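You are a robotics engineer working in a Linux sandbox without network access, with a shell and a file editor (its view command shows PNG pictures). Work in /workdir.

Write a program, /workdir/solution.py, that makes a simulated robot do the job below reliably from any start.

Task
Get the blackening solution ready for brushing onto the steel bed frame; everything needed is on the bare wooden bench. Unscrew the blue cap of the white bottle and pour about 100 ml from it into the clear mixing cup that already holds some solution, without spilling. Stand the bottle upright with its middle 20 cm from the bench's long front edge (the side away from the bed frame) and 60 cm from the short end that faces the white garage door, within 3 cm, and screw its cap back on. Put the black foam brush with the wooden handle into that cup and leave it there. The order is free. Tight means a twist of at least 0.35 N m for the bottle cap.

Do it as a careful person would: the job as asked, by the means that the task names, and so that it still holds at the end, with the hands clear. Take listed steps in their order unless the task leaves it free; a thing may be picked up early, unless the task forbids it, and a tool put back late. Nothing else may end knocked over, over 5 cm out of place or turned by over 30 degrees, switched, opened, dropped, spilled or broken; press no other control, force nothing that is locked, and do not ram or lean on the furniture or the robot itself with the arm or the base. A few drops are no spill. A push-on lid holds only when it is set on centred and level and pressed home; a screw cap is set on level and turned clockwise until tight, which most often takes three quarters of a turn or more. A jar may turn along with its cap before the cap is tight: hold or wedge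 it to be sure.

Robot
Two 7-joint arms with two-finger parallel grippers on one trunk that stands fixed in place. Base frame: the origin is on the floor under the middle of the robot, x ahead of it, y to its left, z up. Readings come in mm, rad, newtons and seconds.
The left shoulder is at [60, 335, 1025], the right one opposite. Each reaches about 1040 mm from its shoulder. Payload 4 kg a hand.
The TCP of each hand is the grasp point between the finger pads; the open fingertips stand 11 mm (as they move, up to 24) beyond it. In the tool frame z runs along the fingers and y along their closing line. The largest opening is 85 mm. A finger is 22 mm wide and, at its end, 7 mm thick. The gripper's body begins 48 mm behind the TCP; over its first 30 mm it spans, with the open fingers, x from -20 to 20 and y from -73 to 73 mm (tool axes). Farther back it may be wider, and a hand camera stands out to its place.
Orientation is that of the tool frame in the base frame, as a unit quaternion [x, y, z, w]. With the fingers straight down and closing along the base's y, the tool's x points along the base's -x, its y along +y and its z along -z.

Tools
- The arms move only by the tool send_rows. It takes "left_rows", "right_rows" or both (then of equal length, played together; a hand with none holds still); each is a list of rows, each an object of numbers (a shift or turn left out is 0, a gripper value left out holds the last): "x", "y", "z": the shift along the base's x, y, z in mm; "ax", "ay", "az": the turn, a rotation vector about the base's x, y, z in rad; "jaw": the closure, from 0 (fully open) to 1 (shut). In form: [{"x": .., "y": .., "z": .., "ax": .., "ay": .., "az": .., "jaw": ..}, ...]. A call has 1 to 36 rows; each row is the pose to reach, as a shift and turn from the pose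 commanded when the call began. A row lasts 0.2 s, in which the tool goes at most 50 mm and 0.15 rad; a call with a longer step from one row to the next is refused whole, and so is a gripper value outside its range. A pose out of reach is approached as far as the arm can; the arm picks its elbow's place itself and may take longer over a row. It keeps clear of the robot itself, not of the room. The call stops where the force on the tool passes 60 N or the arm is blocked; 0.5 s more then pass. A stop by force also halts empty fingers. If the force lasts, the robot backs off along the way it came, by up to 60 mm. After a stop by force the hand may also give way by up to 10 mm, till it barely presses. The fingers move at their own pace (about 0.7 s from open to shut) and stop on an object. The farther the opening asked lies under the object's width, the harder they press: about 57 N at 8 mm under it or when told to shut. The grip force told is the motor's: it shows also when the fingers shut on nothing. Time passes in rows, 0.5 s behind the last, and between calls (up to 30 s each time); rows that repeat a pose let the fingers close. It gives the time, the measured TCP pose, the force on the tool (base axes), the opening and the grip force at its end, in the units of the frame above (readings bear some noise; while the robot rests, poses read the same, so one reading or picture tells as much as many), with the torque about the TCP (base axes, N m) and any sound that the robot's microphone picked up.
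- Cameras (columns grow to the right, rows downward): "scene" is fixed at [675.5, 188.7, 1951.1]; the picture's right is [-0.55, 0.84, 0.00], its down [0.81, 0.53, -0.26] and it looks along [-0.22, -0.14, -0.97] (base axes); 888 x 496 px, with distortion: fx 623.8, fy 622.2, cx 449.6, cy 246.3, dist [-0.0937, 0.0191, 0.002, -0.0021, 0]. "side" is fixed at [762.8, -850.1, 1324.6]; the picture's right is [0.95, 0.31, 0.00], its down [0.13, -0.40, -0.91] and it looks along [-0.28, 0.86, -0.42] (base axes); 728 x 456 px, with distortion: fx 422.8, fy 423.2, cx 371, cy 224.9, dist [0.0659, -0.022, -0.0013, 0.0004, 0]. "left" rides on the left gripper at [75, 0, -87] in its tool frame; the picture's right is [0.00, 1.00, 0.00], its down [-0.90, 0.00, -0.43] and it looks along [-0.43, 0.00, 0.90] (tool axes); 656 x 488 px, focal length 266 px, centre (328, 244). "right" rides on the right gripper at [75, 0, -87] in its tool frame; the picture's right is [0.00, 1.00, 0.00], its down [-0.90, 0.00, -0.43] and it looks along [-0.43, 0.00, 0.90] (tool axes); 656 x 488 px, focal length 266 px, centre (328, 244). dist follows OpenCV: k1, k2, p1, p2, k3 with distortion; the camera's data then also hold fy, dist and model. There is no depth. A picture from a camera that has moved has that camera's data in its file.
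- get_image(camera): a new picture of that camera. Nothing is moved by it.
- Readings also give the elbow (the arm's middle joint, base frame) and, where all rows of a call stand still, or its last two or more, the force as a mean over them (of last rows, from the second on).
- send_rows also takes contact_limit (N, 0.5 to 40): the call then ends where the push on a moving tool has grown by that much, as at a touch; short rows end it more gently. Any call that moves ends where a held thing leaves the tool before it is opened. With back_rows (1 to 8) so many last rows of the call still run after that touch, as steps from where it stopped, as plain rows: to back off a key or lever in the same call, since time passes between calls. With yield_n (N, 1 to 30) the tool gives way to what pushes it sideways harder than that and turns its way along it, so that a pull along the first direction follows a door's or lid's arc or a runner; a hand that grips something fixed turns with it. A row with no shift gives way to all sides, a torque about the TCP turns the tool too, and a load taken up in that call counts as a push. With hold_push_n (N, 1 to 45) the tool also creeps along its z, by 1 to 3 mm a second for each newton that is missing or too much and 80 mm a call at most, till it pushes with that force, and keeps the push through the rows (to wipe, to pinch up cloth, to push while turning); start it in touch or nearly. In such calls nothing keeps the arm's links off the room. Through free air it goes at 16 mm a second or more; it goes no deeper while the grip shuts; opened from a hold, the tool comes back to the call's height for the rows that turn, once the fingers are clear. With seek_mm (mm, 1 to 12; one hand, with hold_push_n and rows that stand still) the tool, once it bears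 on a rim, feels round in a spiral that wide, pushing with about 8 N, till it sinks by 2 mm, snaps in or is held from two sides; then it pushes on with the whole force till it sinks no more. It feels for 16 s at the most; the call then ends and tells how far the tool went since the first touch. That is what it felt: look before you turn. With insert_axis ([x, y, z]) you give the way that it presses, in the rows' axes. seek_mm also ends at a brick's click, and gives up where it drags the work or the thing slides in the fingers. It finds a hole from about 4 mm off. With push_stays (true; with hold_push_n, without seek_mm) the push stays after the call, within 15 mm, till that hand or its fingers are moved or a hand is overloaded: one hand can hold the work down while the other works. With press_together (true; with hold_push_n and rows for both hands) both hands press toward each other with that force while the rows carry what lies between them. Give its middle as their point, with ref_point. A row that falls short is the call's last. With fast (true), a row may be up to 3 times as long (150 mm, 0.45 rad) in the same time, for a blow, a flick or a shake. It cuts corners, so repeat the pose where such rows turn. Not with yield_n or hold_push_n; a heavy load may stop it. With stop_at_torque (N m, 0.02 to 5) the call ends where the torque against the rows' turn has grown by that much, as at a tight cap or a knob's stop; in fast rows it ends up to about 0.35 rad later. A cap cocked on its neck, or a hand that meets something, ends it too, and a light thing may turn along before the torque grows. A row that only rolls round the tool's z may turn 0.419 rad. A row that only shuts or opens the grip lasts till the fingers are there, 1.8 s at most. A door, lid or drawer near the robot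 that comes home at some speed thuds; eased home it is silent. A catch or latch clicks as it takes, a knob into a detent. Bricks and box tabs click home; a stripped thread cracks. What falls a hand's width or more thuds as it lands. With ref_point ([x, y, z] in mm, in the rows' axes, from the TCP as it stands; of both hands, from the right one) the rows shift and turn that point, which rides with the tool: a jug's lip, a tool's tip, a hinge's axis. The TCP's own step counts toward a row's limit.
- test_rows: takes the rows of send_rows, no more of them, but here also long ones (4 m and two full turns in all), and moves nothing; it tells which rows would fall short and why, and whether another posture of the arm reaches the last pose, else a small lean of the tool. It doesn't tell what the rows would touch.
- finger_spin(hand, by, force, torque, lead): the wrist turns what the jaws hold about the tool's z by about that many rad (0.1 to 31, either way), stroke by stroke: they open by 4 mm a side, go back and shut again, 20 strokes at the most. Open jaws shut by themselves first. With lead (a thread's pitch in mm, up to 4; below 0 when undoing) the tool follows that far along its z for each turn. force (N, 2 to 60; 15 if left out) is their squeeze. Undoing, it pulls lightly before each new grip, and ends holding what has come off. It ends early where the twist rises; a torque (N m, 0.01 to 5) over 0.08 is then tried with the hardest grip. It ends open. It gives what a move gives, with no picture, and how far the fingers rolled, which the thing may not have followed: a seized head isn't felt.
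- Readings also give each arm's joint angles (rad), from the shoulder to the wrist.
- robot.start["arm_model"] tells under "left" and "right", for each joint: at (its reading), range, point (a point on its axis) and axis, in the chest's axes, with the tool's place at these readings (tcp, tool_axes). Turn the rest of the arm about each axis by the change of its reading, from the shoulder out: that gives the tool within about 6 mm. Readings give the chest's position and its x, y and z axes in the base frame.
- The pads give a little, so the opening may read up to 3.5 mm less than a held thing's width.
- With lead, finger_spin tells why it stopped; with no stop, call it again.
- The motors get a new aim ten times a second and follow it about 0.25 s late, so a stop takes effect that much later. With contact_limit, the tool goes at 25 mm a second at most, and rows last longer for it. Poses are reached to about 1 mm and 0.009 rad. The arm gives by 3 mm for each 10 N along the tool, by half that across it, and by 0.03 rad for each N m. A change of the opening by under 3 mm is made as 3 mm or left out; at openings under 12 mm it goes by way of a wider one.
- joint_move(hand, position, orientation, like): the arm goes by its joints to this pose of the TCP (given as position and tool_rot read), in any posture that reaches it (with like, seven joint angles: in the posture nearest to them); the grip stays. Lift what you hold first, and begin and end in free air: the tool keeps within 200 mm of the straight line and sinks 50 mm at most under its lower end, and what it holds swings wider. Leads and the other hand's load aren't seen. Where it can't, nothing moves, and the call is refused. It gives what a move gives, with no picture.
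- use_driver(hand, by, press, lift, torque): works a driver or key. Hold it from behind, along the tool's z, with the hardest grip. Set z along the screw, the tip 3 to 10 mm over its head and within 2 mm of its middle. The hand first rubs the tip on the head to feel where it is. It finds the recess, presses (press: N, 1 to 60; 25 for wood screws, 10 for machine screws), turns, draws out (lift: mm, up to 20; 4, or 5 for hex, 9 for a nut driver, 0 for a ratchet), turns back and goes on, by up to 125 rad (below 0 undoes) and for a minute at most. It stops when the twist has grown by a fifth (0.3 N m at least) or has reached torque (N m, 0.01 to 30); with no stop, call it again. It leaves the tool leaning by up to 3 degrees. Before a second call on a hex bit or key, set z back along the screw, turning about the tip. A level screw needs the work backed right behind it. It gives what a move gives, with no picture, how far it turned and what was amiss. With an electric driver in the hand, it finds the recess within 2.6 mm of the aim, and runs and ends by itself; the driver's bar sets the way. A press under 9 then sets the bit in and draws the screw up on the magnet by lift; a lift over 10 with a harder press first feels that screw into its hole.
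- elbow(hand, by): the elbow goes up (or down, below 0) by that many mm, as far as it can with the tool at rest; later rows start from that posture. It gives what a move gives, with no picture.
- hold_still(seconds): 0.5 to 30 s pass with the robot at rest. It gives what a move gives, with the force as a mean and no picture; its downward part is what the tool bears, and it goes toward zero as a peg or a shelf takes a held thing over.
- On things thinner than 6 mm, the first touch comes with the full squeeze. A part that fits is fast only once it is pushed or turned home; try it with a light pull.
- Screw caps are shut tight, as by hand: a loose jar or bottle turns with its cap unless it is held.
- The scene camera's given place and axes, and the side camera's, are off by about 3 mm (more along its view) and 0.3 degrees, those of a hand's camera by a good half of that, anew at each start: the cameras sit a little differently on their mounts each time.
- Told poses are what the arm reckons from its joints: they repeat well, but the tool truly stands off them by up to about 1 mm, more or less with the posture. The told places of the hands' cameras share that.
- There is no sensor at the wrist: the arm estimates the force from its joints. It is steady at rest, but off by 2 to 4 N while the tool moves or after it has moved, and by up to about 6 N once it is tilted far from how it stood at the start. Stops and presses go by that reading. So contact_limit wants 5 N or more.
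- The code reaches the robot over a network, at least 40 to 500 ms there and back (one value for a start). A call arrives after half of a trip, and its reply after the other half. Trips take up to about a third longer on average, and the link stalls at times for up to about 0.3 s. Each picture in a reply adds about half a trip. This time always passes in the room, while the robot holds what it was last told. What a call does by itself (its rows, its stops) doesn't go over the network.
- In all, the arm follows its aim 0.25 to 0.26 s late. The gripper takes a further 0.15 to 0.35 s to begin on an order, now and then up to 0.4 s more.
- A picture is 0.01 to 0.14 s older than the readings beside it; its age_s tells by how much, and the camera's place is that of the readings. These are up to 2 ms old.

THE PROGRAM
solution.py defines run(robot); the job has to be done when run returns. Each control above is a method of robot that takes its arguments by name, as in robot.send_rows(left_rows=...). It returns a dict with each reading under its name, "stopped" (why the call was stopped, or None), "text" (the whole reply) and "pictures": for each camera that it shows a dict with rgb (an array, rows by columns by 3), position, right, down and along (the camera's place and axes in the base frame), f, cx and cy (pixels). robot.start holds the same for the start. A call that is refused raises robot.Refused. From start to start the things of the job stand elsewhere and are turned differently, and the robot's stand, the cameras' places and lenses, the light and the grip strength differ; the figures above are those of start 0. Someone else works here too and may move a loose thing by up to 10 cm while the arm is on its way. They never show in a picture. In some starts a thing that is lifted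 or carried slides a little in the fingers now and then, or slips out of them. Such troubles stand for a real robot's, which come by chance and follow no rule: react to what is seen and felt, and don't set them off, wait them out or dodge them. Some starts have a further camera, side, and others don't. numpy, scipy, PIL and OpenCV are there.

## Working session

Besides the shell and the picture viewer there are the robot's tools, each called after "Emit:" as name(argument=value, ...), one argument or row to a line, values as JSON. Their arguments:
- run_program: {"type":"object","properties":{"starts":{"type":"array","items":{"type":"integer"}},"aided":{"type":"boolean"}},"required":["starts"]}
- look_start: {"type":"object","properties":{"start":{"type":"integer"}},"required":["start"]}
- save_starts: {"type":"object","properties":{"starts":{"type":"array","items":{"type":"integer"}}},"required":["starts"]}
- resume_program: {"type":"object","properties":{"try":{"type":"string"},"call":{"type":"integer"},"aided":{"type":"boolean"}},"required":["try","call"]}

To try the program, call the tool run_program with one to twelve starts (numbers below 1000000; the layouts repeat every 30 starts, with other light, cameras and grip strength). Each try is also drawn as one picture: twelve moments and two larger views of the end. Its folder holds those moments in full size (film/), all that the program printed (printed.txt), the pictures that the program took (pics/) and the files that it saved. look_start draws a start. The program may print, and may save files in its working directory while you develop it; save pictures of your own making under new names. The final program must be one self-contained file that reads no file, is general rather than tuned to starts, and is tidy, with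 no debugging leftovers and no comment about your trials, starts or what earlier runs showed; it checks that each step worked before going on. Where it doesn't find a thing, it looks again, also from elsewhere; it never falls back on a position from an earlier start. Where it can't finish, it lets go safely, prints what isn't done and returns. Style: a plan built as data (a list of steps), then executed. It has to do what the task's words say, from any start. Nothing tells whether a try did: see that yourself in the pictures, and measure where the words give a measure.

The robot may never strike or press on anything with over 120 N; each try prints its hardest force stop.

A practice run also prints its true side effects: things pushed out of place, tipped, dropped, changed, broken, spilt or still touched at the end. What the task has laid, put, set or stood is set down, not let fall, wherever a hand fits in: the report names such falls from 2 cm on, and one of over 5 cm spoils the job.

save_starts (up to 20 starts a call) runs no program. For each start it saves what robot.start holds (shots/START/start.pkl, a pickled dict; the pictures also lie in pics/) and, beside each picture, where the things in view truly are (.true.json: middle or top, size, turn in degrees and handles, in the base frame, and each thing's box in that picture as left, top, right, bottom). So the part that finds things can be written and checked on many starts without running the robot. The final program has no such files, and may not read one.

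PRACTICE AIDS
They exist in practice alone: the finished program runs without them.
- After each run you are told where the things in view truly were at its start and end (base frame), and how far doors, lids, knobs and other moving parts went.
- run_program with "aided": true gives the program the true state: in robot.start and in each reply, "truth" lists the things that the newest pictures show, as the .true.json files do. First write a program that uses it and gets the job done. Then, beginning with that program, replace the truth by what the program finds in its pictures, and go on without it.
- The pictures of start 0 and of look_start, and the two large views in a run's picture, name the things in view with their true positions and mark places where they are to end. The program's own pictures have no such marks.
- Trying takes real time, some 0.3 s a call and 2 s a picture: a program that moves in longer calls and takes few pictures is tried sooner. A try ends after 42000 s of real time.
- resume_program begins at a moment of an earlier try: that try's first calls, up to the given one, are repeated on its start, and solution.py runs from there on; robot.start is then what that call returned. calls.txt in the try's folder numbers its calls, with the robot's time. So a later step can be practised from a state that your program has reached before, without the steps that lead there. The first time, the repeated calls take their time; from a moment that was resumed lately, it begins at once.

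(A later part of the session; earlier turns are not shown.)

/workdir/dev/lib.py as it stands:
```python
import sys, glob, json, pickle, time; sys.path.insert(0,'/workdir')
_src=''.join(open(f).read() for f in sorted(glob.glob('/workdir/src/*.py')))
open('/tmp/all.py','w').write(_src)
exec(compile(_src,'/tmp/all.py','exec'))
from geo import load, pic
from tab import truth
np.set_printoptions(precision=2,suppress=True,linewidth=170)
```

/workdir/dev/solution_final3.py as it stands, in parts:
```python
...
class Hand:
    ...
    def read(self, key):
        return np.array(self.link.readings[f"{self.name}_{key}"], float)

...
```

Emit:
run_program(
  starts=[251,252,253,254,255,256,257,258,259,260,261,262],
)

```text
start 251: the program ran to its end; ended at 549 s after 206 calls; force stops 0; side effects: none; picture: runs/031_start251/film.png
truly, at the start (base frame, mm): blackener bottle middle [502.0, 19.0, 884.0], turned 0.0 degrees; mixing cup middle [621.0, 499.0, 862.0], turned -131.0 degrees; bare bench top top [855.0, -65.0, 800.0], turned -90.0 degrees; foam brush middle [602.0, -374.0, 808.0], turned 72.0 degrees; bottle cap middle [502.0, 19.0, 963.0], turned 0.0 degrees; levelling foot middle [802.0, -70.0, 1017.0], turned -90.0 degrees
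truly, at the end (base frame, mm): blackener bottle middle [656.0, 5.0, 884.0], turned 78.0 degrees; mixing cup middle [621.0, 499.0, 862.0], turned -131.0 degrees; bare bench top top [855.0, -65.0, 800.0], turned -90.0 degrees; foam brush middle [636.0, 480.0, 904.0], turned 121.0 degrees
truly, parts that move: degreaser spray trigger turns from 0 (shut) to 20 (open) degrees: -0 at the start, -0 to -0 on the way, -0 at the end
Poured about 98 ml.

start 252: the program ran to its end; ended at 464 s after 196 calls; force stops 0; side effects: none; picture: runs/031_start252/film.png
truly, at the start (base frame, mm): blackener bottle middle [757.0, 12.0, 884.0], turned 86.0 degrees; mixing cup middle [695.0, 415.0, 862.0], turned -42.0 degrees; bare bench top top [955.0, -115.0, 800.0], turned -90.0 degrees; foam brush middle [683.0, -314.0, 808.0], turned 177.0 degrees; bottle cap middle [757.0, 12.0, 963.0], turned 86.0 degrees
truly, at the end (base frame, mm): blackener bottle middle [755.0, -49.0, 884.0], turned 89.0 degrees; mixing cup middle [695.0, 415.0, 862.0], turned -42.0 degrees; bare bench top top [955.0, -115.0, 800.0], turned -90.0 degrees; foam brush middle [704.0, 393.0, 904.0], turned 110.0 degrees
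truly, parts that move: degreaser spray trigger turns from 0 (shut) to 20 (open) degrees: -0 at the start, -0 to -0 on the way, -0 at the end
Poured about 102 ml.

start 253: the program ran to its end; ended at 484 s after 201 calls; force stops 0; side effects: none; picture: runs/031_start253/film.png
truly, at the start (base frame, mm): blackener bottle middle [657.0, -63.0, 884.0], turned 1.0 degrees; mixing cup middle [609.0, 124.0, 862.0], turned -122.0 degrees; bare bench top top [905.0, -165.0, 800.0], turned -90.0 degrees; foam brush middle [659.0, -397.0, 808.0], turned 39.0 degrees; bottle cap middle [657.0, -63.0, 963.0], turned 1.0 degrees
truly, at the end (base frame, mm): blackener bottle middle [703.0, -106.0, 884.0], turned -9.0 degrees; mixing cup middle [609.0, 124.0, 862.0], turned -122.0 degrees; bare bench top top [905.0, -165.0, 800.0], turned -90.0 degrees; foam brush middle [602.0, 101.0, 904.0], turned 79.0 degrees
Poured about 95 ml.

start 254: the program ran to its end; ended at 386 s after 186 calls; force stops 0; side effects: none; picture: runs/031_start254/film.png
truly, at the start (base frame, mm): blackener bottle middle [641.0, -106.0, 884.0], turned 71.0 degrees; mixing cup middle [609.0, 251.0, 862.0], turned -106.0 degrees; bare bench top top [905.0, -165.0, 800.0], turned -90.0 degrees; foam brush middle [661.0, -479.0, 808.0], turned -12.0 degrees; bottle cap middle [641.0, -106.0, 963.0], turned 71.0 degrees
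truly, at the end (base frame, mm): blackener bottle middle [705.0, -100.0, 884.0], turned 34.0 degrees; mixing cup middle [609.0, 251.0, 862.0], turned -106.0 degrees; bare bench top top [905.0, -165.0, 800.0], turned -90.0 degrees; foam brush middle [607.0, 227.0, 905.0], turned 87.0 degrees
truly, parts that move: degreaser spray trigger turns from 0 (shut) to 20 (open) degrees: -0 at the start, -0 to -0 on the way, -0 at the end
Poured about 108 ml.

start 255: the program ran to its end; ended at 428 s after 197 calls; force stops 0; side effects: none; picture: runs/031_start255/film.png
truly, at the start (base frame, mm): blackener bottle middle [605.0, 139.0, 884.0], turned 118.0 degrees; mixing cup middle [623.0, 325.0, 862.0], turned 176.0 degrees; bare bench top top [955.0, -65.0, 800.0], turned -90.0 degrees; foam brush middle [761.0, -222.0, 808.0], turned -89.0 degrees; bottle cap middle [605.0, 139.0, 963.0], turned 118.0 degrees
truly, at the end (base frame, mm): blackener bottle middle [752.0, 0.0, 884.0], turned 62.0 degrees; mixing cup middle [623.0, 325.0, 862.0], turned 176.0 degrees; bare bench top top [955.0, -65.0, 800.0], turned -90.0 degrees; foam brush middle [629.0, 348.0, 904.0], turned -111.0 degrees
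Poured about 107 ml.

start 256: the program ran to its end; ended at 496 s after 203 calls; force stops 0; side effects: none; picture: runs/031_start256/film.png
truly, at the start (base frame, mm): blackener bottle middle [683.0, -90.0, 884.0], turned -161.0 degrees; mixing cup middle [514.0, 256.0, 862.0], turned 129.0 degrees; bare bench top top [855.0, -115.0, 800.0], turned -90.0 degrees; foam brush middle [592.0, -466.0, 808.0], turned 76.0 degrees; bottle cap middle [683.0, -90.0, 963.0], turned -161.0 degrees; levelling foot middle [840.0, -145.0, 1017.0], turned -90.0 degrees
truly, at the end (base frame, mm): blackener bottle middle [659.0, -48.0, 884.0], turned -146.0 degrees; mixing cup middle [514.0, 256.0, 862.0], turned 129.0 degrees; bare bench top top [855.0, -115.0, 800.0], turned -90.0 degrees; foam brush middle [508.0, 281.0, 903.0], turned -80.0 degrees
Poured about 102 ml.

start 257: the program ran to its end; ended at 431 s after 197 calls; force stops 0; side effects: none; picture: runs/031_start257/film.png
truly, at the start (base frame, mm): blackener bottle middle [699.0, -185.0, 884.0], turned -26.0 degrees; mixing cup middle [684.0, 109.0, 862.0], turned 158.0 degrees; bare bench top top [905.0, -115.0, 800.0], turned -90.0 degrees; foam brush middle [614.0, -409.0, 808.0], turned -126.0 degrees; bottle cap middle [699.0, -185.0, 963.0], turned -26.0 degrees
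truly, at the end (base frame, mm): blackener bottle middle [710.0, -57.0, 884.0], turned 5.0 degrees; mixing cup middle [684.0, 109.0, 862.0], turned 158.0 degrees; bare bench top top [905.0, -115.0, 800.0], turned -90.0 degrees; foam brush middle [671.0, 86.0, 904.0], turned 64.0 degrees
Poured about 108 ml.

start 258: the program ran to its end; ended at 393 s after 183 calls; force stops 0; side effects: none; picture: runs/031_start258/film.png
truly, at the start (base frame, mm): blackener bottle middle [697.0, 62.0, 884.0], turned 165.0 degrees; mixing cup middle [571.0, 69.0, 862.0], turned -150.0 degrees; bare bench top top [905.0, -115.0, 800.0], turned -90.0 degrees; foam brush middle [631.0, -195.0, 808.0], turned 29.0 degrees; bottle cap middle [697.0, 62.0, 963.0], turned 165.0 degrees
truly, at the end (base frame, mm): blackener bottle middle [705.0, -50.0, 884.0], turned -73.0 degrees; mixing cup middle [571.0, 69.0, 862.0], turned -150.0 degrees; bare bench top top [905.0, -115.0, 800.0], turned -90.0 degrees; foam brush middle [587.0, 51.0, 903.0], turned 137.0 degrees
truly, parts that move: degreaser spray trigger turns from 0 (shut) to 20 (open) degrees: -0 at the start, -0 to -0 on the way, -0 at the end
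Poured about 97 ml.

start 259: the program ran to its end; ended at 492 s after 190 calls; force stops 0; side effects: none; picture: runs/031_start259/film.png
truly, at the start (base frame, mm): blackener bottle middle [680.0, -247.0, 884.0], turned -14.0 degrees; mixing cup middle [600.0, 38.0, 862.0], turned 152.0 degrees; bare bench top top [855.0, -165.0, 800.0], turned -90.0 degrees; foam brush middle [521.0, -532.0, 808.0], turned 45.0 degrees; bottle cap middle [680.0, -247.0, 963.0], turned -14.0 degrees
truly, at the end (base frame, mm): blackener bottle middle [661.0, -91.0, 884.0], turned 56.0 degrees; mixing cup middle [600.0, 38.0, 862.0], turned 152.0 degrees; bare bench top top [855.0, -165.0, 800.0], turned -90.0 degrees; foam brush middle [576.0, 45.0, 902.0], turned -18.0 degrees
truly, parts that move: degreaser spray trigger turns from 0 (shut) to 20 (open) degrees: -0 at the start, -0 to -0 on the way, -0 at the end
Trying to put the brush into the cup: the right hand did not get there (stopped in row 9 (right hand): the held thing left the tool; the commanded pose is now the measured one).
Poured about 94 ml.

start 260: the program ran to its end; ended at 443 s after 176 calls; force stops 0; side effects: none; picture: runs/031_start260/film.png
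truly, at the start (base frame, mm): blackener bottle middle [601.0, 88.0, 884.0], turned -129.0 degrees; mixing cup middle [560.0, 345.0, 862.0], turned 72.0 degrees; bare bench top top [905.0, -65.0, 800.0], turned -90.0 degrees; foam brush middle [608.0, -209.0, 808.0], turned -42.0 degrees; bottle cap middle [601.0, 88.0, 963.0], turned -129.0 degrees
truly, at the end (base frame, mm): blackener bottle middle [704.0, -14.0, 884.0], turned 170.0 degrees; mixing cup middle [560.0, 345.0, 862.0], turned 72.0 degrees; bare bench top top [905.0, -65.0, 800.0], turned -90.0 degrees; foam brush middle [563.0, 321.0, 904.0], turned 100.0 degrees
truly, parts that move: degreaser spray trigger turns from 0 (shut) to 20 (open) degrees: -0 at the start, -0 to -0 on the way, -0 at the end
Poured about 100 ml.

start 261: the program ran to its end; ended at 483 s after 194 calls; force stops 0; side effects: none; picture: runs/031_start261/film.png
truly, at the start (base frame, mm): blackener bottle middle [551.0, 78.0, 884.0], turned -56.0 degrees; mixing cup middle [611.0, 259.0, 862.0], turned -104.0 degrees; bare bench top top [905.0, -65.0, 800.0], turned -90.0 degrees; foam brush middle [625.0, -318.0, 808.0], turned 48.0 degrees; bottle cap middle [551.0, 78.0, 963.0], turned -56.0 degrees
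truly, at the end (base frame, mm): blackener bottle middle [698.0, -10.0, 884.0], turned -81.0 degrees; mixing cup middle [611.0, 259.0, 862.0], turned -104.0 degrees; bare bench top top [905.0, -65.0, 800.0], turned -90.0 degrees; foam brush middle [607.0, 236.0, 902.0], turned 82.0 degrees
Poured about 92 ml.

start 262: the program ran to its end; ended at 425 s after 197 calls; force stops 0; side effects: none; picture: runs/031_start262/film.png
truly, at the start (base frame, mm): blackener bottle middle [622.0, 34.0, 884.0], turned 164.0 degrees; mixing cup middle [690.0, 307.0, 862.0], turned -24.0 degrees; bare bench top top [905.0, -165.0, 800.0], turned -90.0 degrees; foam brush middle [550.0, -328.0, 808.0], turned -108.0 degrees; bottle cap middle [622.0, 34.0, 963.0], turned 164.0 degrees
truly, at the end (base frame, mm): blackener bottle middle [707.0, -104.0, 884.0], turned -167.0 degrees; mixing cup middle [690.0, 307.0, 862.0], turned -24.0 degrees; foam brush middle [675.0, 327.0, 902.0], turned -55.0 degrees
truly, parts that move: degreaser spray trigger turns from 0 (shut) to 20 (open) degrees: -0 at the start, -0 to -0 on the way, -0 at the end
Poured about 95 ml.
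```

```bash
cd /workdir; python3 dev/replay.py 031; python3 dev/wet.py 031 && cp pics/z.png pics/wet031.png; python3 dev/ends.py 031 >/dev/null; python3 - <<'EOF'
import numpy as np
R={251:((656,5),(855,-65)),252:((755,-49),(955,-115)),253:((703,-106),(905,-165)),254:((705,-100),(905,-165)),255:((752,0),(955,-65)),256:((659,-48),(855,-115)),257:((710,-57),(905,-115)),258:((705,-50),(905,-115)),259:((661,-91),(855,-165)),260:((704,-14),(905,-65)),261:((698,-10),(905,-65)),262:((707,-104),(905,-165))}
print({k:round(float(np.hypot(b[0]-m[0]+200,b[1]-m[1]-65))) for k,(b,m) in R.items()})
EOF
```

```text
251 held 118 [087]4.8s 338:1 [089]7.1s 284:0 [091]9.5s 229:0 [093]11.9s 175:11 [095]14.3s 128:40 [098]16.5s 100:69 [100]18.6s 94:91 REST 91 | [107]29.7s 88:101 REST 98 |
252 held 125 [085]4.4s 337:-1 [088]6.1s 282:-1 [090]7.7s 227:4 [092]9.5s 175:10 [094]11.1s 127:39 [096]12.6s 99:67 [098]14.1s 91:94 REST 102 |
253 held 121 [084]3.7s 337:-0 [086]5.5s 282:0 [088]7.4s 227:-0 [091]9.2s 172:13 [093]11.0s 126:35 [095]12.7s 95:58 [097]14.3s 81:89 REST 96 |
254 held 122 [072]2.7s 337:1 [074]4.0s 283:1 [076]5.4s 229:11 [078]6.5s 181:22 [081]7.5s 141:42 [083]8.6s 116:82 [085]9.7s 110:106 REST 107 |
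255 held 117 [083]2.8s 339:1 [085]4.1s 284:0 [087]5.4s 230:0 [089]6.8s 176:7 [092]8.1s 126:15 [094]9.4s 81:38 [096]10.5s 53:74 [098]11.7s 47:101 REST 107 |
256 held 122 [085]4.3s 337:-1 [088]6.4s 282:-1 [090]8.4s 227:10 [092]10.5s 179:31 [094]12.3s 146:58 [096]14.2s 132:86 REST 89 | [103]24.4s 126:103 REST 102 |
257 held 119 [083]3.2s 337:-1 [085]4.7s 282:-0 [087]6.2s 227:-0 [089]7.7s 172:9 [092]9.2s 123:19 [094]10.7s 82:47 [096]12.1s 59:78 [098]13.3s 53:104 REST 109 |
258 held 114 [084]2.9s 337:-1 [086]4.2s 282:-1 [089]5.5s 227:9 [091]6.8s 178:16 [093]8.1s 134:40 [095]9.2s 107:74 [097]10.3s 101:96 REST 96 |
259 held 122 [086]4.4s 339:0 [088]6.4s 285:0 [090]8.6s 230:16 [093]10.6s 187:46 [095]12.5s 164:71 [097]14.3s 158:93 REST 93 |
260 held 119 [084]4.1s 337:-1 [086]6.1s 282:0 [089]8.0s 227:7 [091]10.0s 177:15 [093]12.0s 133:42 [095]13.8s 107:77 [097]15.5s 101:96 REST 98 |
261 held 121 [083]4.3s 337:0 [085]6.4s 282:-1 [088]8.5s 227:14 [090]10.3s 182:37 [092]12.2s 153:66 [094]14.0s 144:91 REST 91 |
262 held 122 [084]2.8s 337:-1 [086]4.2s 282:0 [088]5.5s 227:0 [090]6.9s 172:14 [092]8.2s 127:26 [095]9.5s 90:52 [097]10.7s 72:91 REST 95 |
{251: 5, 252: 1, 253: 6, 254: 0, 255: 3, 256: 4, 257: 9, 258: 0, 259: 11, 260: 14, 261: 12, 262: 4}
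```

View /workdir/pics/wet031.png

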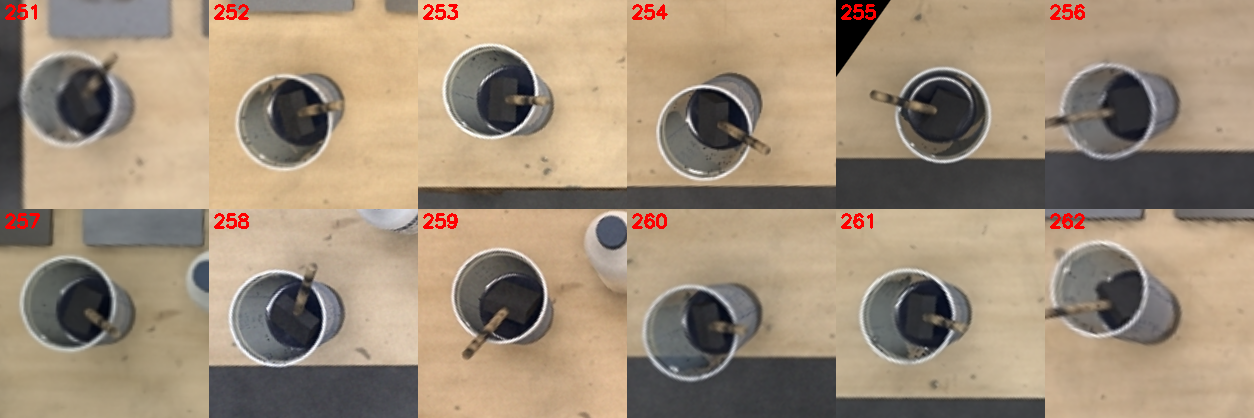

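View /workdir/pics/caps.png

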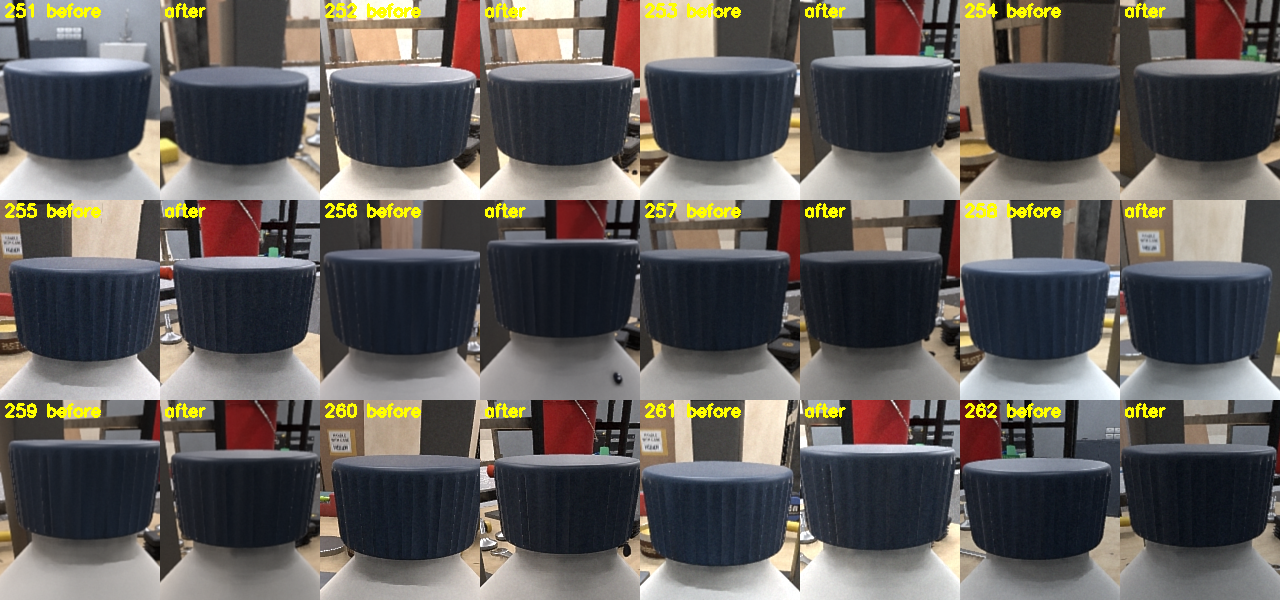

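Emit:
run_program(
  starts=[263,264,265,266,267,268,269,270,271,272,273,274],
)

```text
start 263: the program ran to its end; ended at 601 s after 217 calls; force stops 0; side effects: none; picture: runs/032_start263/film.png
truly, at the start (base frame, mm): blackener bottle middle [601.0, 207.0, 884.0], turned 91.0 degrees; mixing cup middle [715.0, 102.0, 862.0], turned -102.0 degrees; foam brush middle [596.0, 14.0, 808.0], turned -103.0 degrees; bottle cap middle [601.0, 207.0, 963.0], turned 91.0 degrees
truly, at the end (base frame, mm): blackener bottle middle [752.0, -53.0, 884.0], turned 167.0 degrees; mixing cup middle [715.0, 102.0, 862.0], turned -102.0 degrees; bare bench top top [955.0, -115.0, 800.0], turned -90.0 degrees; foam brush middle [734.0, 116.0, 905.0], turned -143.0 degrees
Trying to put the brush into the cup: the brush's handle was not between the fingers.
Poured about 101 ml.

start 264: the program ran to its end; ended at 411 s after 197 calls; force stops 0; side effects: none; picture: runs/032_start264/film.png
truly, at the start (base frame, mm): blackener bottle middle [678.0, 120.0, 884.0], turned -6.0 degrees; mixing cup middle [552.0, 334.0, 862.0], turned -110.0 degrees; bare bench top top [905.0, -65.0, 800.0], turned -90.0 degrees; foam brush middle [588.0, -360.0, 808.0], turned -155.0 degrees; bottle cap middle [678.0, 120.0, 963.0], turned -6.0 degrees
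truly, at the end (base frame, mm): blackener bottle middle [706.0, 5.0, 884.0], turned -32.0 degrees; mixing cup middle [552.0, 334.0, 862.0], turned -110.0 degrees; bare bench top top [905.0, -65.0, 800.0], turned -90.0 degrees; foam brush middle [539.0, 356.0, 902.0], turned -51.0 degrees
Trying to put the brush into the cup: the brush is not in the hand.
Poured about 95 ml.

start 265: the program ran to its end; ended at 446 s after 201 calls; force stops 0; side effects: none; picture: runs/032_start265/film.png
truly, at the start (base frame, mm): blackener bottle middle [688.0, -25.0, 884.0], turned 178.0 degrees; mixing cup middle [600.0, 321.0, 862.0], turned -172.0 degrees; bare bench top top [905.0, -165.0, 800.0], turned -90.0 degrees; foam brush middle [672.0, -290.0, 808.0], turned 82.0 degrees; bottle cap middle [688.0, -25.0, 963.0], turned 178.0 degrees
truly, at the end (base frame, mm): blackener bottle middle [703.0, -100.0, 884.0], turned -179.0 degrees; mixing cup middle [600.0, 321.0, 862.0], turned -172.0 degrees; bare bench top top [905.0, -165.0, 800.0], turned -90.0 degrees; foam brush middle [591.0, 345.0, 904.0], turned -63.0 degrees
truly, parts that move: degreaser spray trigger turns from 0 (shut) to 20 (open) degrees: -0 at the start, -0 to -0 on the way, -0 at the end
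Poured about 105 ml.

start 266: the program ran to its end; ended at 409 s after 183 calls; force stops 0; side effects: none; picture: runs/032_start266/film.png
truly, at the start (base frame, mm): blackener bottle middle [583.0, 13.0, 884.0], turned 173.0 degrees; mixing cup middle [671.0, 136.0, 862.0], turned 104.0 degrees; bare bench top top [905.0, -115.0, 800.0], turned -90.0 degrees; foam brush middle [607.0, -262.0, 808.0], turned 146.0 degrees; bottle cap middle [583.0, 13.0, 963.0], turned 173.0 degrees; levelling foot middle [858.0, -120.0, 1017.0], turned -90.0 degrees; hammer-in insert middle [858.0, -120.0, 991.0], turned -90.0 degrees
truly, at the end (base frame, mm): blackener bottle middle [707.0, -51.0, 884.0], turned 169.0 degrees; mixing cup middle [671.0, 136.0, 862.0], turned 104.0 degrees; bare bench top top [905.0, -115.0, 800.0], turned -90.0 degrees; foam brush middle [657.0, 116.0, 902.0], turned 61.0 degrees
Poured about 95 ml.

start 267: the program ran to its end; ended at 464 s after 207 calls; force stops 0; side effects: none; picture: runs/032_start267/film.png
truly, at the start (base frame, mm): blackener bottle middle [744.0, 98.0, 884.0], turned 93.0 degrees; mixing cup middle [597.0, 362.0, 862.0], turned 3.0 degrees; bare bench top top [955.0, -115.0, 800.0], turned -90.0 degrees; foam brush middle [690.0, -414.0, 808.0], turned -154.0 degrees
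truly, at the end (base frame, mm): blackener bottle middle [757.0, -53.0, 884.0], turned 33.0 degrees; mixing cup middle [597.0, 362.0, 862.0], turned 3.0 degrees; bare bench top top [955.0, -115.0, 800.0], turned -90.0 degrees; foam brush middle [588.0, 386.0, 904.0], turned -67.0 degrees
Trying to put the brush into the cup: the brush's handle was not between the fingers.
Poured about 112 ml.

start 268: the program ran to its end; ended at 492 s after 217 calls; force stops 0; side effects: none; picture: runs/032_start268/film.png
truly, at the start (base frame, mm): blackener bottle middle [683.0, 19.0, 884.0], turned 22.0 degrees; mixing cup middle [747.0, 160.0, 862.0], turned 93.0 degrees; bare bench top top [955.0, -65.0, 800.0], turned -90.0 degrees; foam brush middle [757.0, -254.0, 808.0], turned -115.0 degrees; bottle cap middle [683.0, 19.0, 963.0], turned 22.0 degrees
truly, at the end (base frame, mm): blackener bottle middle [754.0, -4.0, 884.0], turned 23.0 degrees; mixing cup middle [747.0, 165.0, 862.0], turned 91.0 degrees; bare bench top top [955.0, -65.0, 800.0], turned -90.0 degrees; foam brush middle [730.0, 147.0, 902.0], turned 48.0 degrees
Trying to pour 100 ml into the cup: the bottle has slid too far between the fingers.
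Poured about 95 ml.

start 269: the program ran to its end; ended at 432 s after 195 calls; force stops 0; side effects: none; picture: runs/032_start269/film.png
truly, at the start (base frame, mm): blackener bottle middle [673.0, 23.0, 884.0], turned -178.0 degrees; mixing cup middle [729.0, 310.0, 862.0], turned 166.0 degrees; bare bench top top [955.0, -115.0, 800.0], turned -90.0 degrees; foam brush middle [591.0, -343.0, 808.0], turned -103.0 degrees; bottle cap middle [673.0, 23.0, 963.0], turned -178.0 degrees
truly, at the end (base frame, mm): blackener bottle middle [754.0, -47.0, 884.0], turned -162.0 degrees; mixing cup middle [729.0, 310.0, 862.0], turned 166.0 degrees; bare bench top top [955.0, -115.0, 800.0], turned -90.0 degrees; foam brush middle [716.0, 332.0, 903.0], turned -58.0 degrees
truly, parts that move: degreaser spray trigger turns from 0 (shut) to 20 (open) degrees: -0 at the start, -0 to -0 on the way, -0 at the end
Poured about 105 ml.

start 270: the program ran to its end; ended at 414 s after 186 calls; force stops 0; side effects: none; picture: runs/032_start270/film.png
truly, at the start (base frame, mm): blackener bottle middle [602.0, -19.0, 884.0], turned -2.0 degrees; mixing cup middle [563.0, 337.0, 862.0], turned -122.0 degrees; bare bench top top [855.0, -115.0, 800.0], turned -90.0 degrees; foam brush middle [607.0, -312.0, 808.0], turned -143.0 degrees; bottle cap middle [602.0, -19.0, 963.0], turned -2.0 degrees; levelling foot middle [816.0, -120.0, 1017.0], turned -90.0 degrees; hammer-in insert middle [816.0, -120.0, 991.0], turned -90.0 degrees
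truly, at the end (base frame, mm): blackener bottle middle [651.0, -55.0, 884.0], turned -57.0 degrees; mixing cup middle [563.0, 337.0, 862.0], turned -122.0 degrees; bare bench top top [855.0, -115.0, 800.0], turned -90.0 degrees; foam brush middle [572.0, 315.0, 905.0], turned 117.0 degrees
truly, parts that move: degreaser spray trigger turns from 0 (shut) to 20 (open) degrees: -0 at the start, -0 to -0 on the way, -0 at the end
Poured about 107 ml.

start 271: the program ran to its end; ended at 380 s after 176 calls; force stops 0; side effects: none; picture: runs/032_start271/film.png
truly, at the start (base frame, mm): blackener bottle middle [666.0, -140.0, 884.0], turned -5.0 degrees; mixing cup middle [607.0, 358.0, 862.0], turned -92.0 degrees; bare bench top top [855.0, -65.0, 800.0], turned -90.0 degrees; foam brush middle [606.0, -284.0, 808.0], turned -9.0 degrees
truly, at the end (base frame, mm): blackener bottle middle [653.0, -6.0, 884.0], turned -29.0 degrees; mixing cup middle [607.0, 358.0, 862.0], turned -92.0 degrees; bare bench top top [855.0, -65.0, 800.0], turned -90.0 degrees; foam brush middle [593.0, 379.0, 902.0], turned -57.0 degrees
Poured about 100 ml.

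start 272: the program ran to its end; ended at 446 s after 211 calls; force stops 0; side effects: none; picture: runs/032_start272/film.png
truly, at the start (base frame, mm): blackener bottle middle [727.0, -157.0, 884.0], turned -87.0 degrees; mixing cup middle [597.0, 124.0, 862.0], turned -174.0 degrees; bare bench top top [905.0, -115.0, 800.0], turned -90.0 degrees; foam brush middle [704.0, -305.0, 808.0], turned 60.0 degrees; bottle cap middle [727.0, -157.0, 963.0], turned -87.0 degrees
truly, at the end (base frame, mm): blackener bottle middle [704.0, -54.0, 884.0], turned -52.0 degrees; mixing cup middle [597.0, 124.0, 862.0], turned -174.0 degrees; bare bench top top [905.0, -115.0, 800.0], turned -90.0 degrees; foam brush middle [595.0, 100.0, 903.0], turned 79.0 degrees
Trying to put the brush into the cup: the brush's handle was not between the fingers.
Poured about 97 ml.

start 273: the program ran to its end; ended at 437 s after 196 calls; force stops 0; side effects: none; picture: runs/032_start273/film.png
truly, at the start (base frame, mm): blackener bottle middle [677.0, -25.0, 884.0], turned -90.0 degrees; mixing cup middle [682.0, 354.0, 862.0], turned 3.0 degrees; bare bench top top [955.0, -165.0, 800.0], turned -90.0 degrees; foam brush middle [716.0, -264.0, 808.0], turned -112.0 degrees; bottle cap middle [677.0, -25.0, 963.0], turned -90.0 degrees
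truly, at the end (base frame, mm): blackener bottle middle [755.0, -100.0, 884.0], turned -63.0 degrees; mixing cup middle [682.0, 354.0, 862.0], turned 3.0 degrees; bare bench top top [955.0, -165.0, 800.0], turned -90.0 degrees; foam brush middle [686.0, 330.0, 905.0], turned 97.0 degrees
truly, parts that move: degreaser spray trigger turns from 0 (shut) to 20 (open) degrees: -0 at the start, -0 to -0 on the way, -0 at the end
Poured about 107 ml.

start 274: the program ran to its end; ended at 444 s after 207 calls; force stops 0; side effects: none; picture: runs/032_start274/film.png
truly, at the start (base frame, mm): blackener bottle middle [691.0, 119.0, 884.0], turned 88.0 degrees; mixing cup middle [696.0, 340.0, 862.0], turned -150.0 degrees; bare bench top top [955.0, -115.0, 800.0], turned -90.0 degrees; foam brush middle [727.0, -449.0, 808.0], turned -133.0 degrees; bottle cap middle [691.0, 119.0, 963.0], turned 88.0 degrees
truly, at the end (base frame, mm): blackener bottle middle [752.0, -51.0, 884.0], turned 41.0 degrees; mixing cup middle [696.0, 340.0, 862.0], turned -150.0 degrees; bare bench top top [955.0, -115.0, 800.0], turned -90.0 degrees; foam brush middle [703.0, 316.0, 905.0], turned 110.0 degrees
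truly, parts that move: degreaser spray trigger turns from 0 (shut) to 20 (open) degrees: -0 at the start, -0 to -0 on the way, -0 at the end
Trying to put the brush into the cup: the brush's handle was not between the fingers.
Poured about 110 ml.
```

```bash
cd /workdir; cmp solution.py dev/solution_final3.py && echo same; python3 dev/replay.py 032; python3 dev/wet.py 032 && cp pics/z.png pics/wet032.png; python3 dev/ends.py 032 >/dev/null; python3 - <<'EOF'
import numpy as np
R={263:((752,-53),(955,-115)),264:((706,5),(905,-65)),265:((703,-100),(905,-165)),266:((707,-51),(905,-115)),267:((757,-53),(955,-115)),268:((754,-4),(955,-65)),269:((754,-47),(955,-115)),270:((651,-55),(855,-115)),271:((653,-6),(855,-65)),272:((704,-54),(905,-115)),273:((755,-100),(955,-165)),274:((752,-51),(955,-115))}
print({k:round(float(np.hypot(b[0]-m[0]+200,b[1]-m[1]-65))) for k,(b,m) in R.items()})
EOF
ls runs/032_start268/pics | grep png | sed -n '15,60p' | tr '\n' ' '
```

```text
same
263 held 118 [087]5.1s 337:-0 [089]7.6s 282:-0 [091]10.1s 227:6 [094]12.4s 177:27 [096]14.7s 141:57 [098]17.0s 125:86 REST 87 | [105]28.5s 119:102 REST 101 |
264 held 120 [084]2.6s 339:1 [086]3.8s 284:-0 [088]5.1s 230:11 [090]6.4s 183:17 [092]7.5s 140:37 [095]8.6s 111:62 [097]9.7s 99:92 REST 95 |
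265 held 124 [084]3.3s 339:1 [086]4.9s 284:-0 [089]6.5s 230:-0 [091]8.1s 176:9 [093]9.7s 127:28 [095]11.3s 92:58 [097]12.7s 77:88 REST 91 | [104]21.6s 71:106 REST 106 |
266 held 121 [070]3.1s 337:-0 [072]4.7s 282:8 [074]6.1s 233:6 [077]8.5s 183:48 [079]9.7s 161:62 [081]11.0s 150:78 [083]12.2s 144:96 REST 95 |
267 held 122 [082]3.1s 337:-0 [084]4.7s 282:-0 [086]6.1s 227:-0 [088]7.6s 172:5 [091]9.0s 121:24 [093]10.5s 82:53 [095]11.7s 65:82 [097]13.0s 59:104 REST 111 |
268 held 114 [113]3.4s 337:0 [115]5.1s 282:0 [117]6.7s 227:9 [120]8.4s 178:26 [122]9.8s 141:50 [124]11.3s 121:89 REST 95 |
269 held 123 [084]2.9s 337:-0 [086]4.3s 282:0 [088]5.7s 227:8 [090]7.0s 178:13 [093]8.4s 132:48 [095]9.6s 110:78 [097]10.8s 104:105 REST 106 |
270 held 120 [070]2.6s 337:-0 [072]3.9s 282:-0 [074]5.2s 227:-0 [076]6.5s 172:7 [079]7.8s 122:17 [081]8.8s 79:38 [083]10.1s 51:75 [085]11.2s 45:101 REST 107 |
271 held 123 [082]2.7s 337:-0 [084]4.0s 282:-0 [086]5.4s 227:7 [088]6.7s 177:29 [090]7.8s 143:58 [093]8.9s 128:89 REST 99 |
272 held 117 [081]2.8s 337:-2 [083]4.3s 282:-1 [085]5.6s 227:10 [087]6.7s 179:11 [090]8.0s 131:31 [092]9.2s 98:62 [094]10.4s 87:89 REST 97 |
273 held 111 [084]3.3s 337:0 [086]4.8s 282:-1 [089]6.4s 227:0 [091]8.0s 172:7 [093]9.5s 122:23 [095]10.9s 83:49 [097]12.2s 62:80 [099]13.6s 56:104 REST 106 |
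274 held 117 [083]2.8s 339:-0 [085]4.1s 285:1 [087]5.5s 230:7 [089]6.8s 180:24 [091]7.9s 142:58 [094]9.0s 127:84 [096]10.2s 121:105 REST 111 |
{263: 4, 264: 5, 265: 2, 266: 2, 267: 4, 268: 4, 269: 3, 270: 6, 271: 6, 272: 4, 273: 0, 274: 3}
030_left.png 032_left.png 033_left.png 038_right.png 040_right.png 047_left.png 052_right.png 058_right.png 060_left.png 061_scene.png 066_left.png 071_left.png 074_left.png 075_left.png 077_scene.png 082_left.png 087_left.png 091_left.png 092_scene.png 097_left.png 101_left.png 102_right.png 105_left.png 106_right.png 107_right.png 109_right.png 111_right.png 113_right.png 115_right.png 117_right.png 120_right.png 122_right.png 124_right.png 127_left.png 128_right.png 131_left.png 132_scene.png 133_left.png 134_scene.png 141_left.png 146_left.png 148_left.png 150_scene.png 153_right.png 155_right.png 160_right.png 
```

View /workdir/pics/wet032.png

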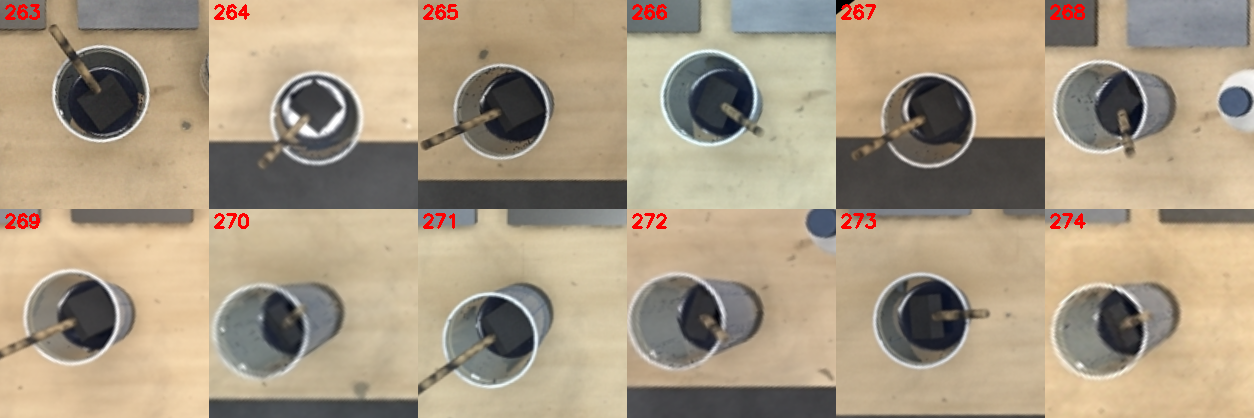

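View /workdir/pics/caps.png

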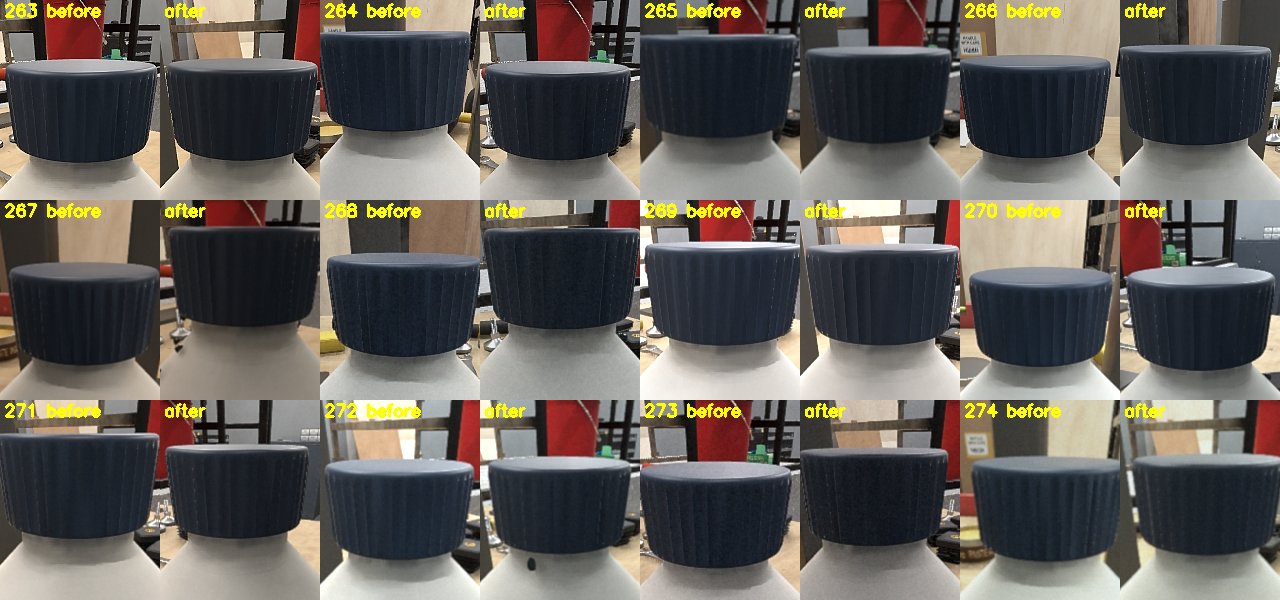

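```bash
cd /workdir && cmp solution.py dev/solution_final3.py && echo same && wc -l solution.py && python3 -c "import ast;ast.parse(open('solution.py').read());print('parses')" && grep -n -i -E "open\(|imwrite|imread|pickle|truth|np\.save|np\.load|debug|trial|start [0-9]|run [0-9]" solution.py; ls
```

```text
same
2233 solution.py
parses
__pycache__
dev
geo.py
notes.txt
pics
runs
shots
solution.py
src
start0
tab.py
```

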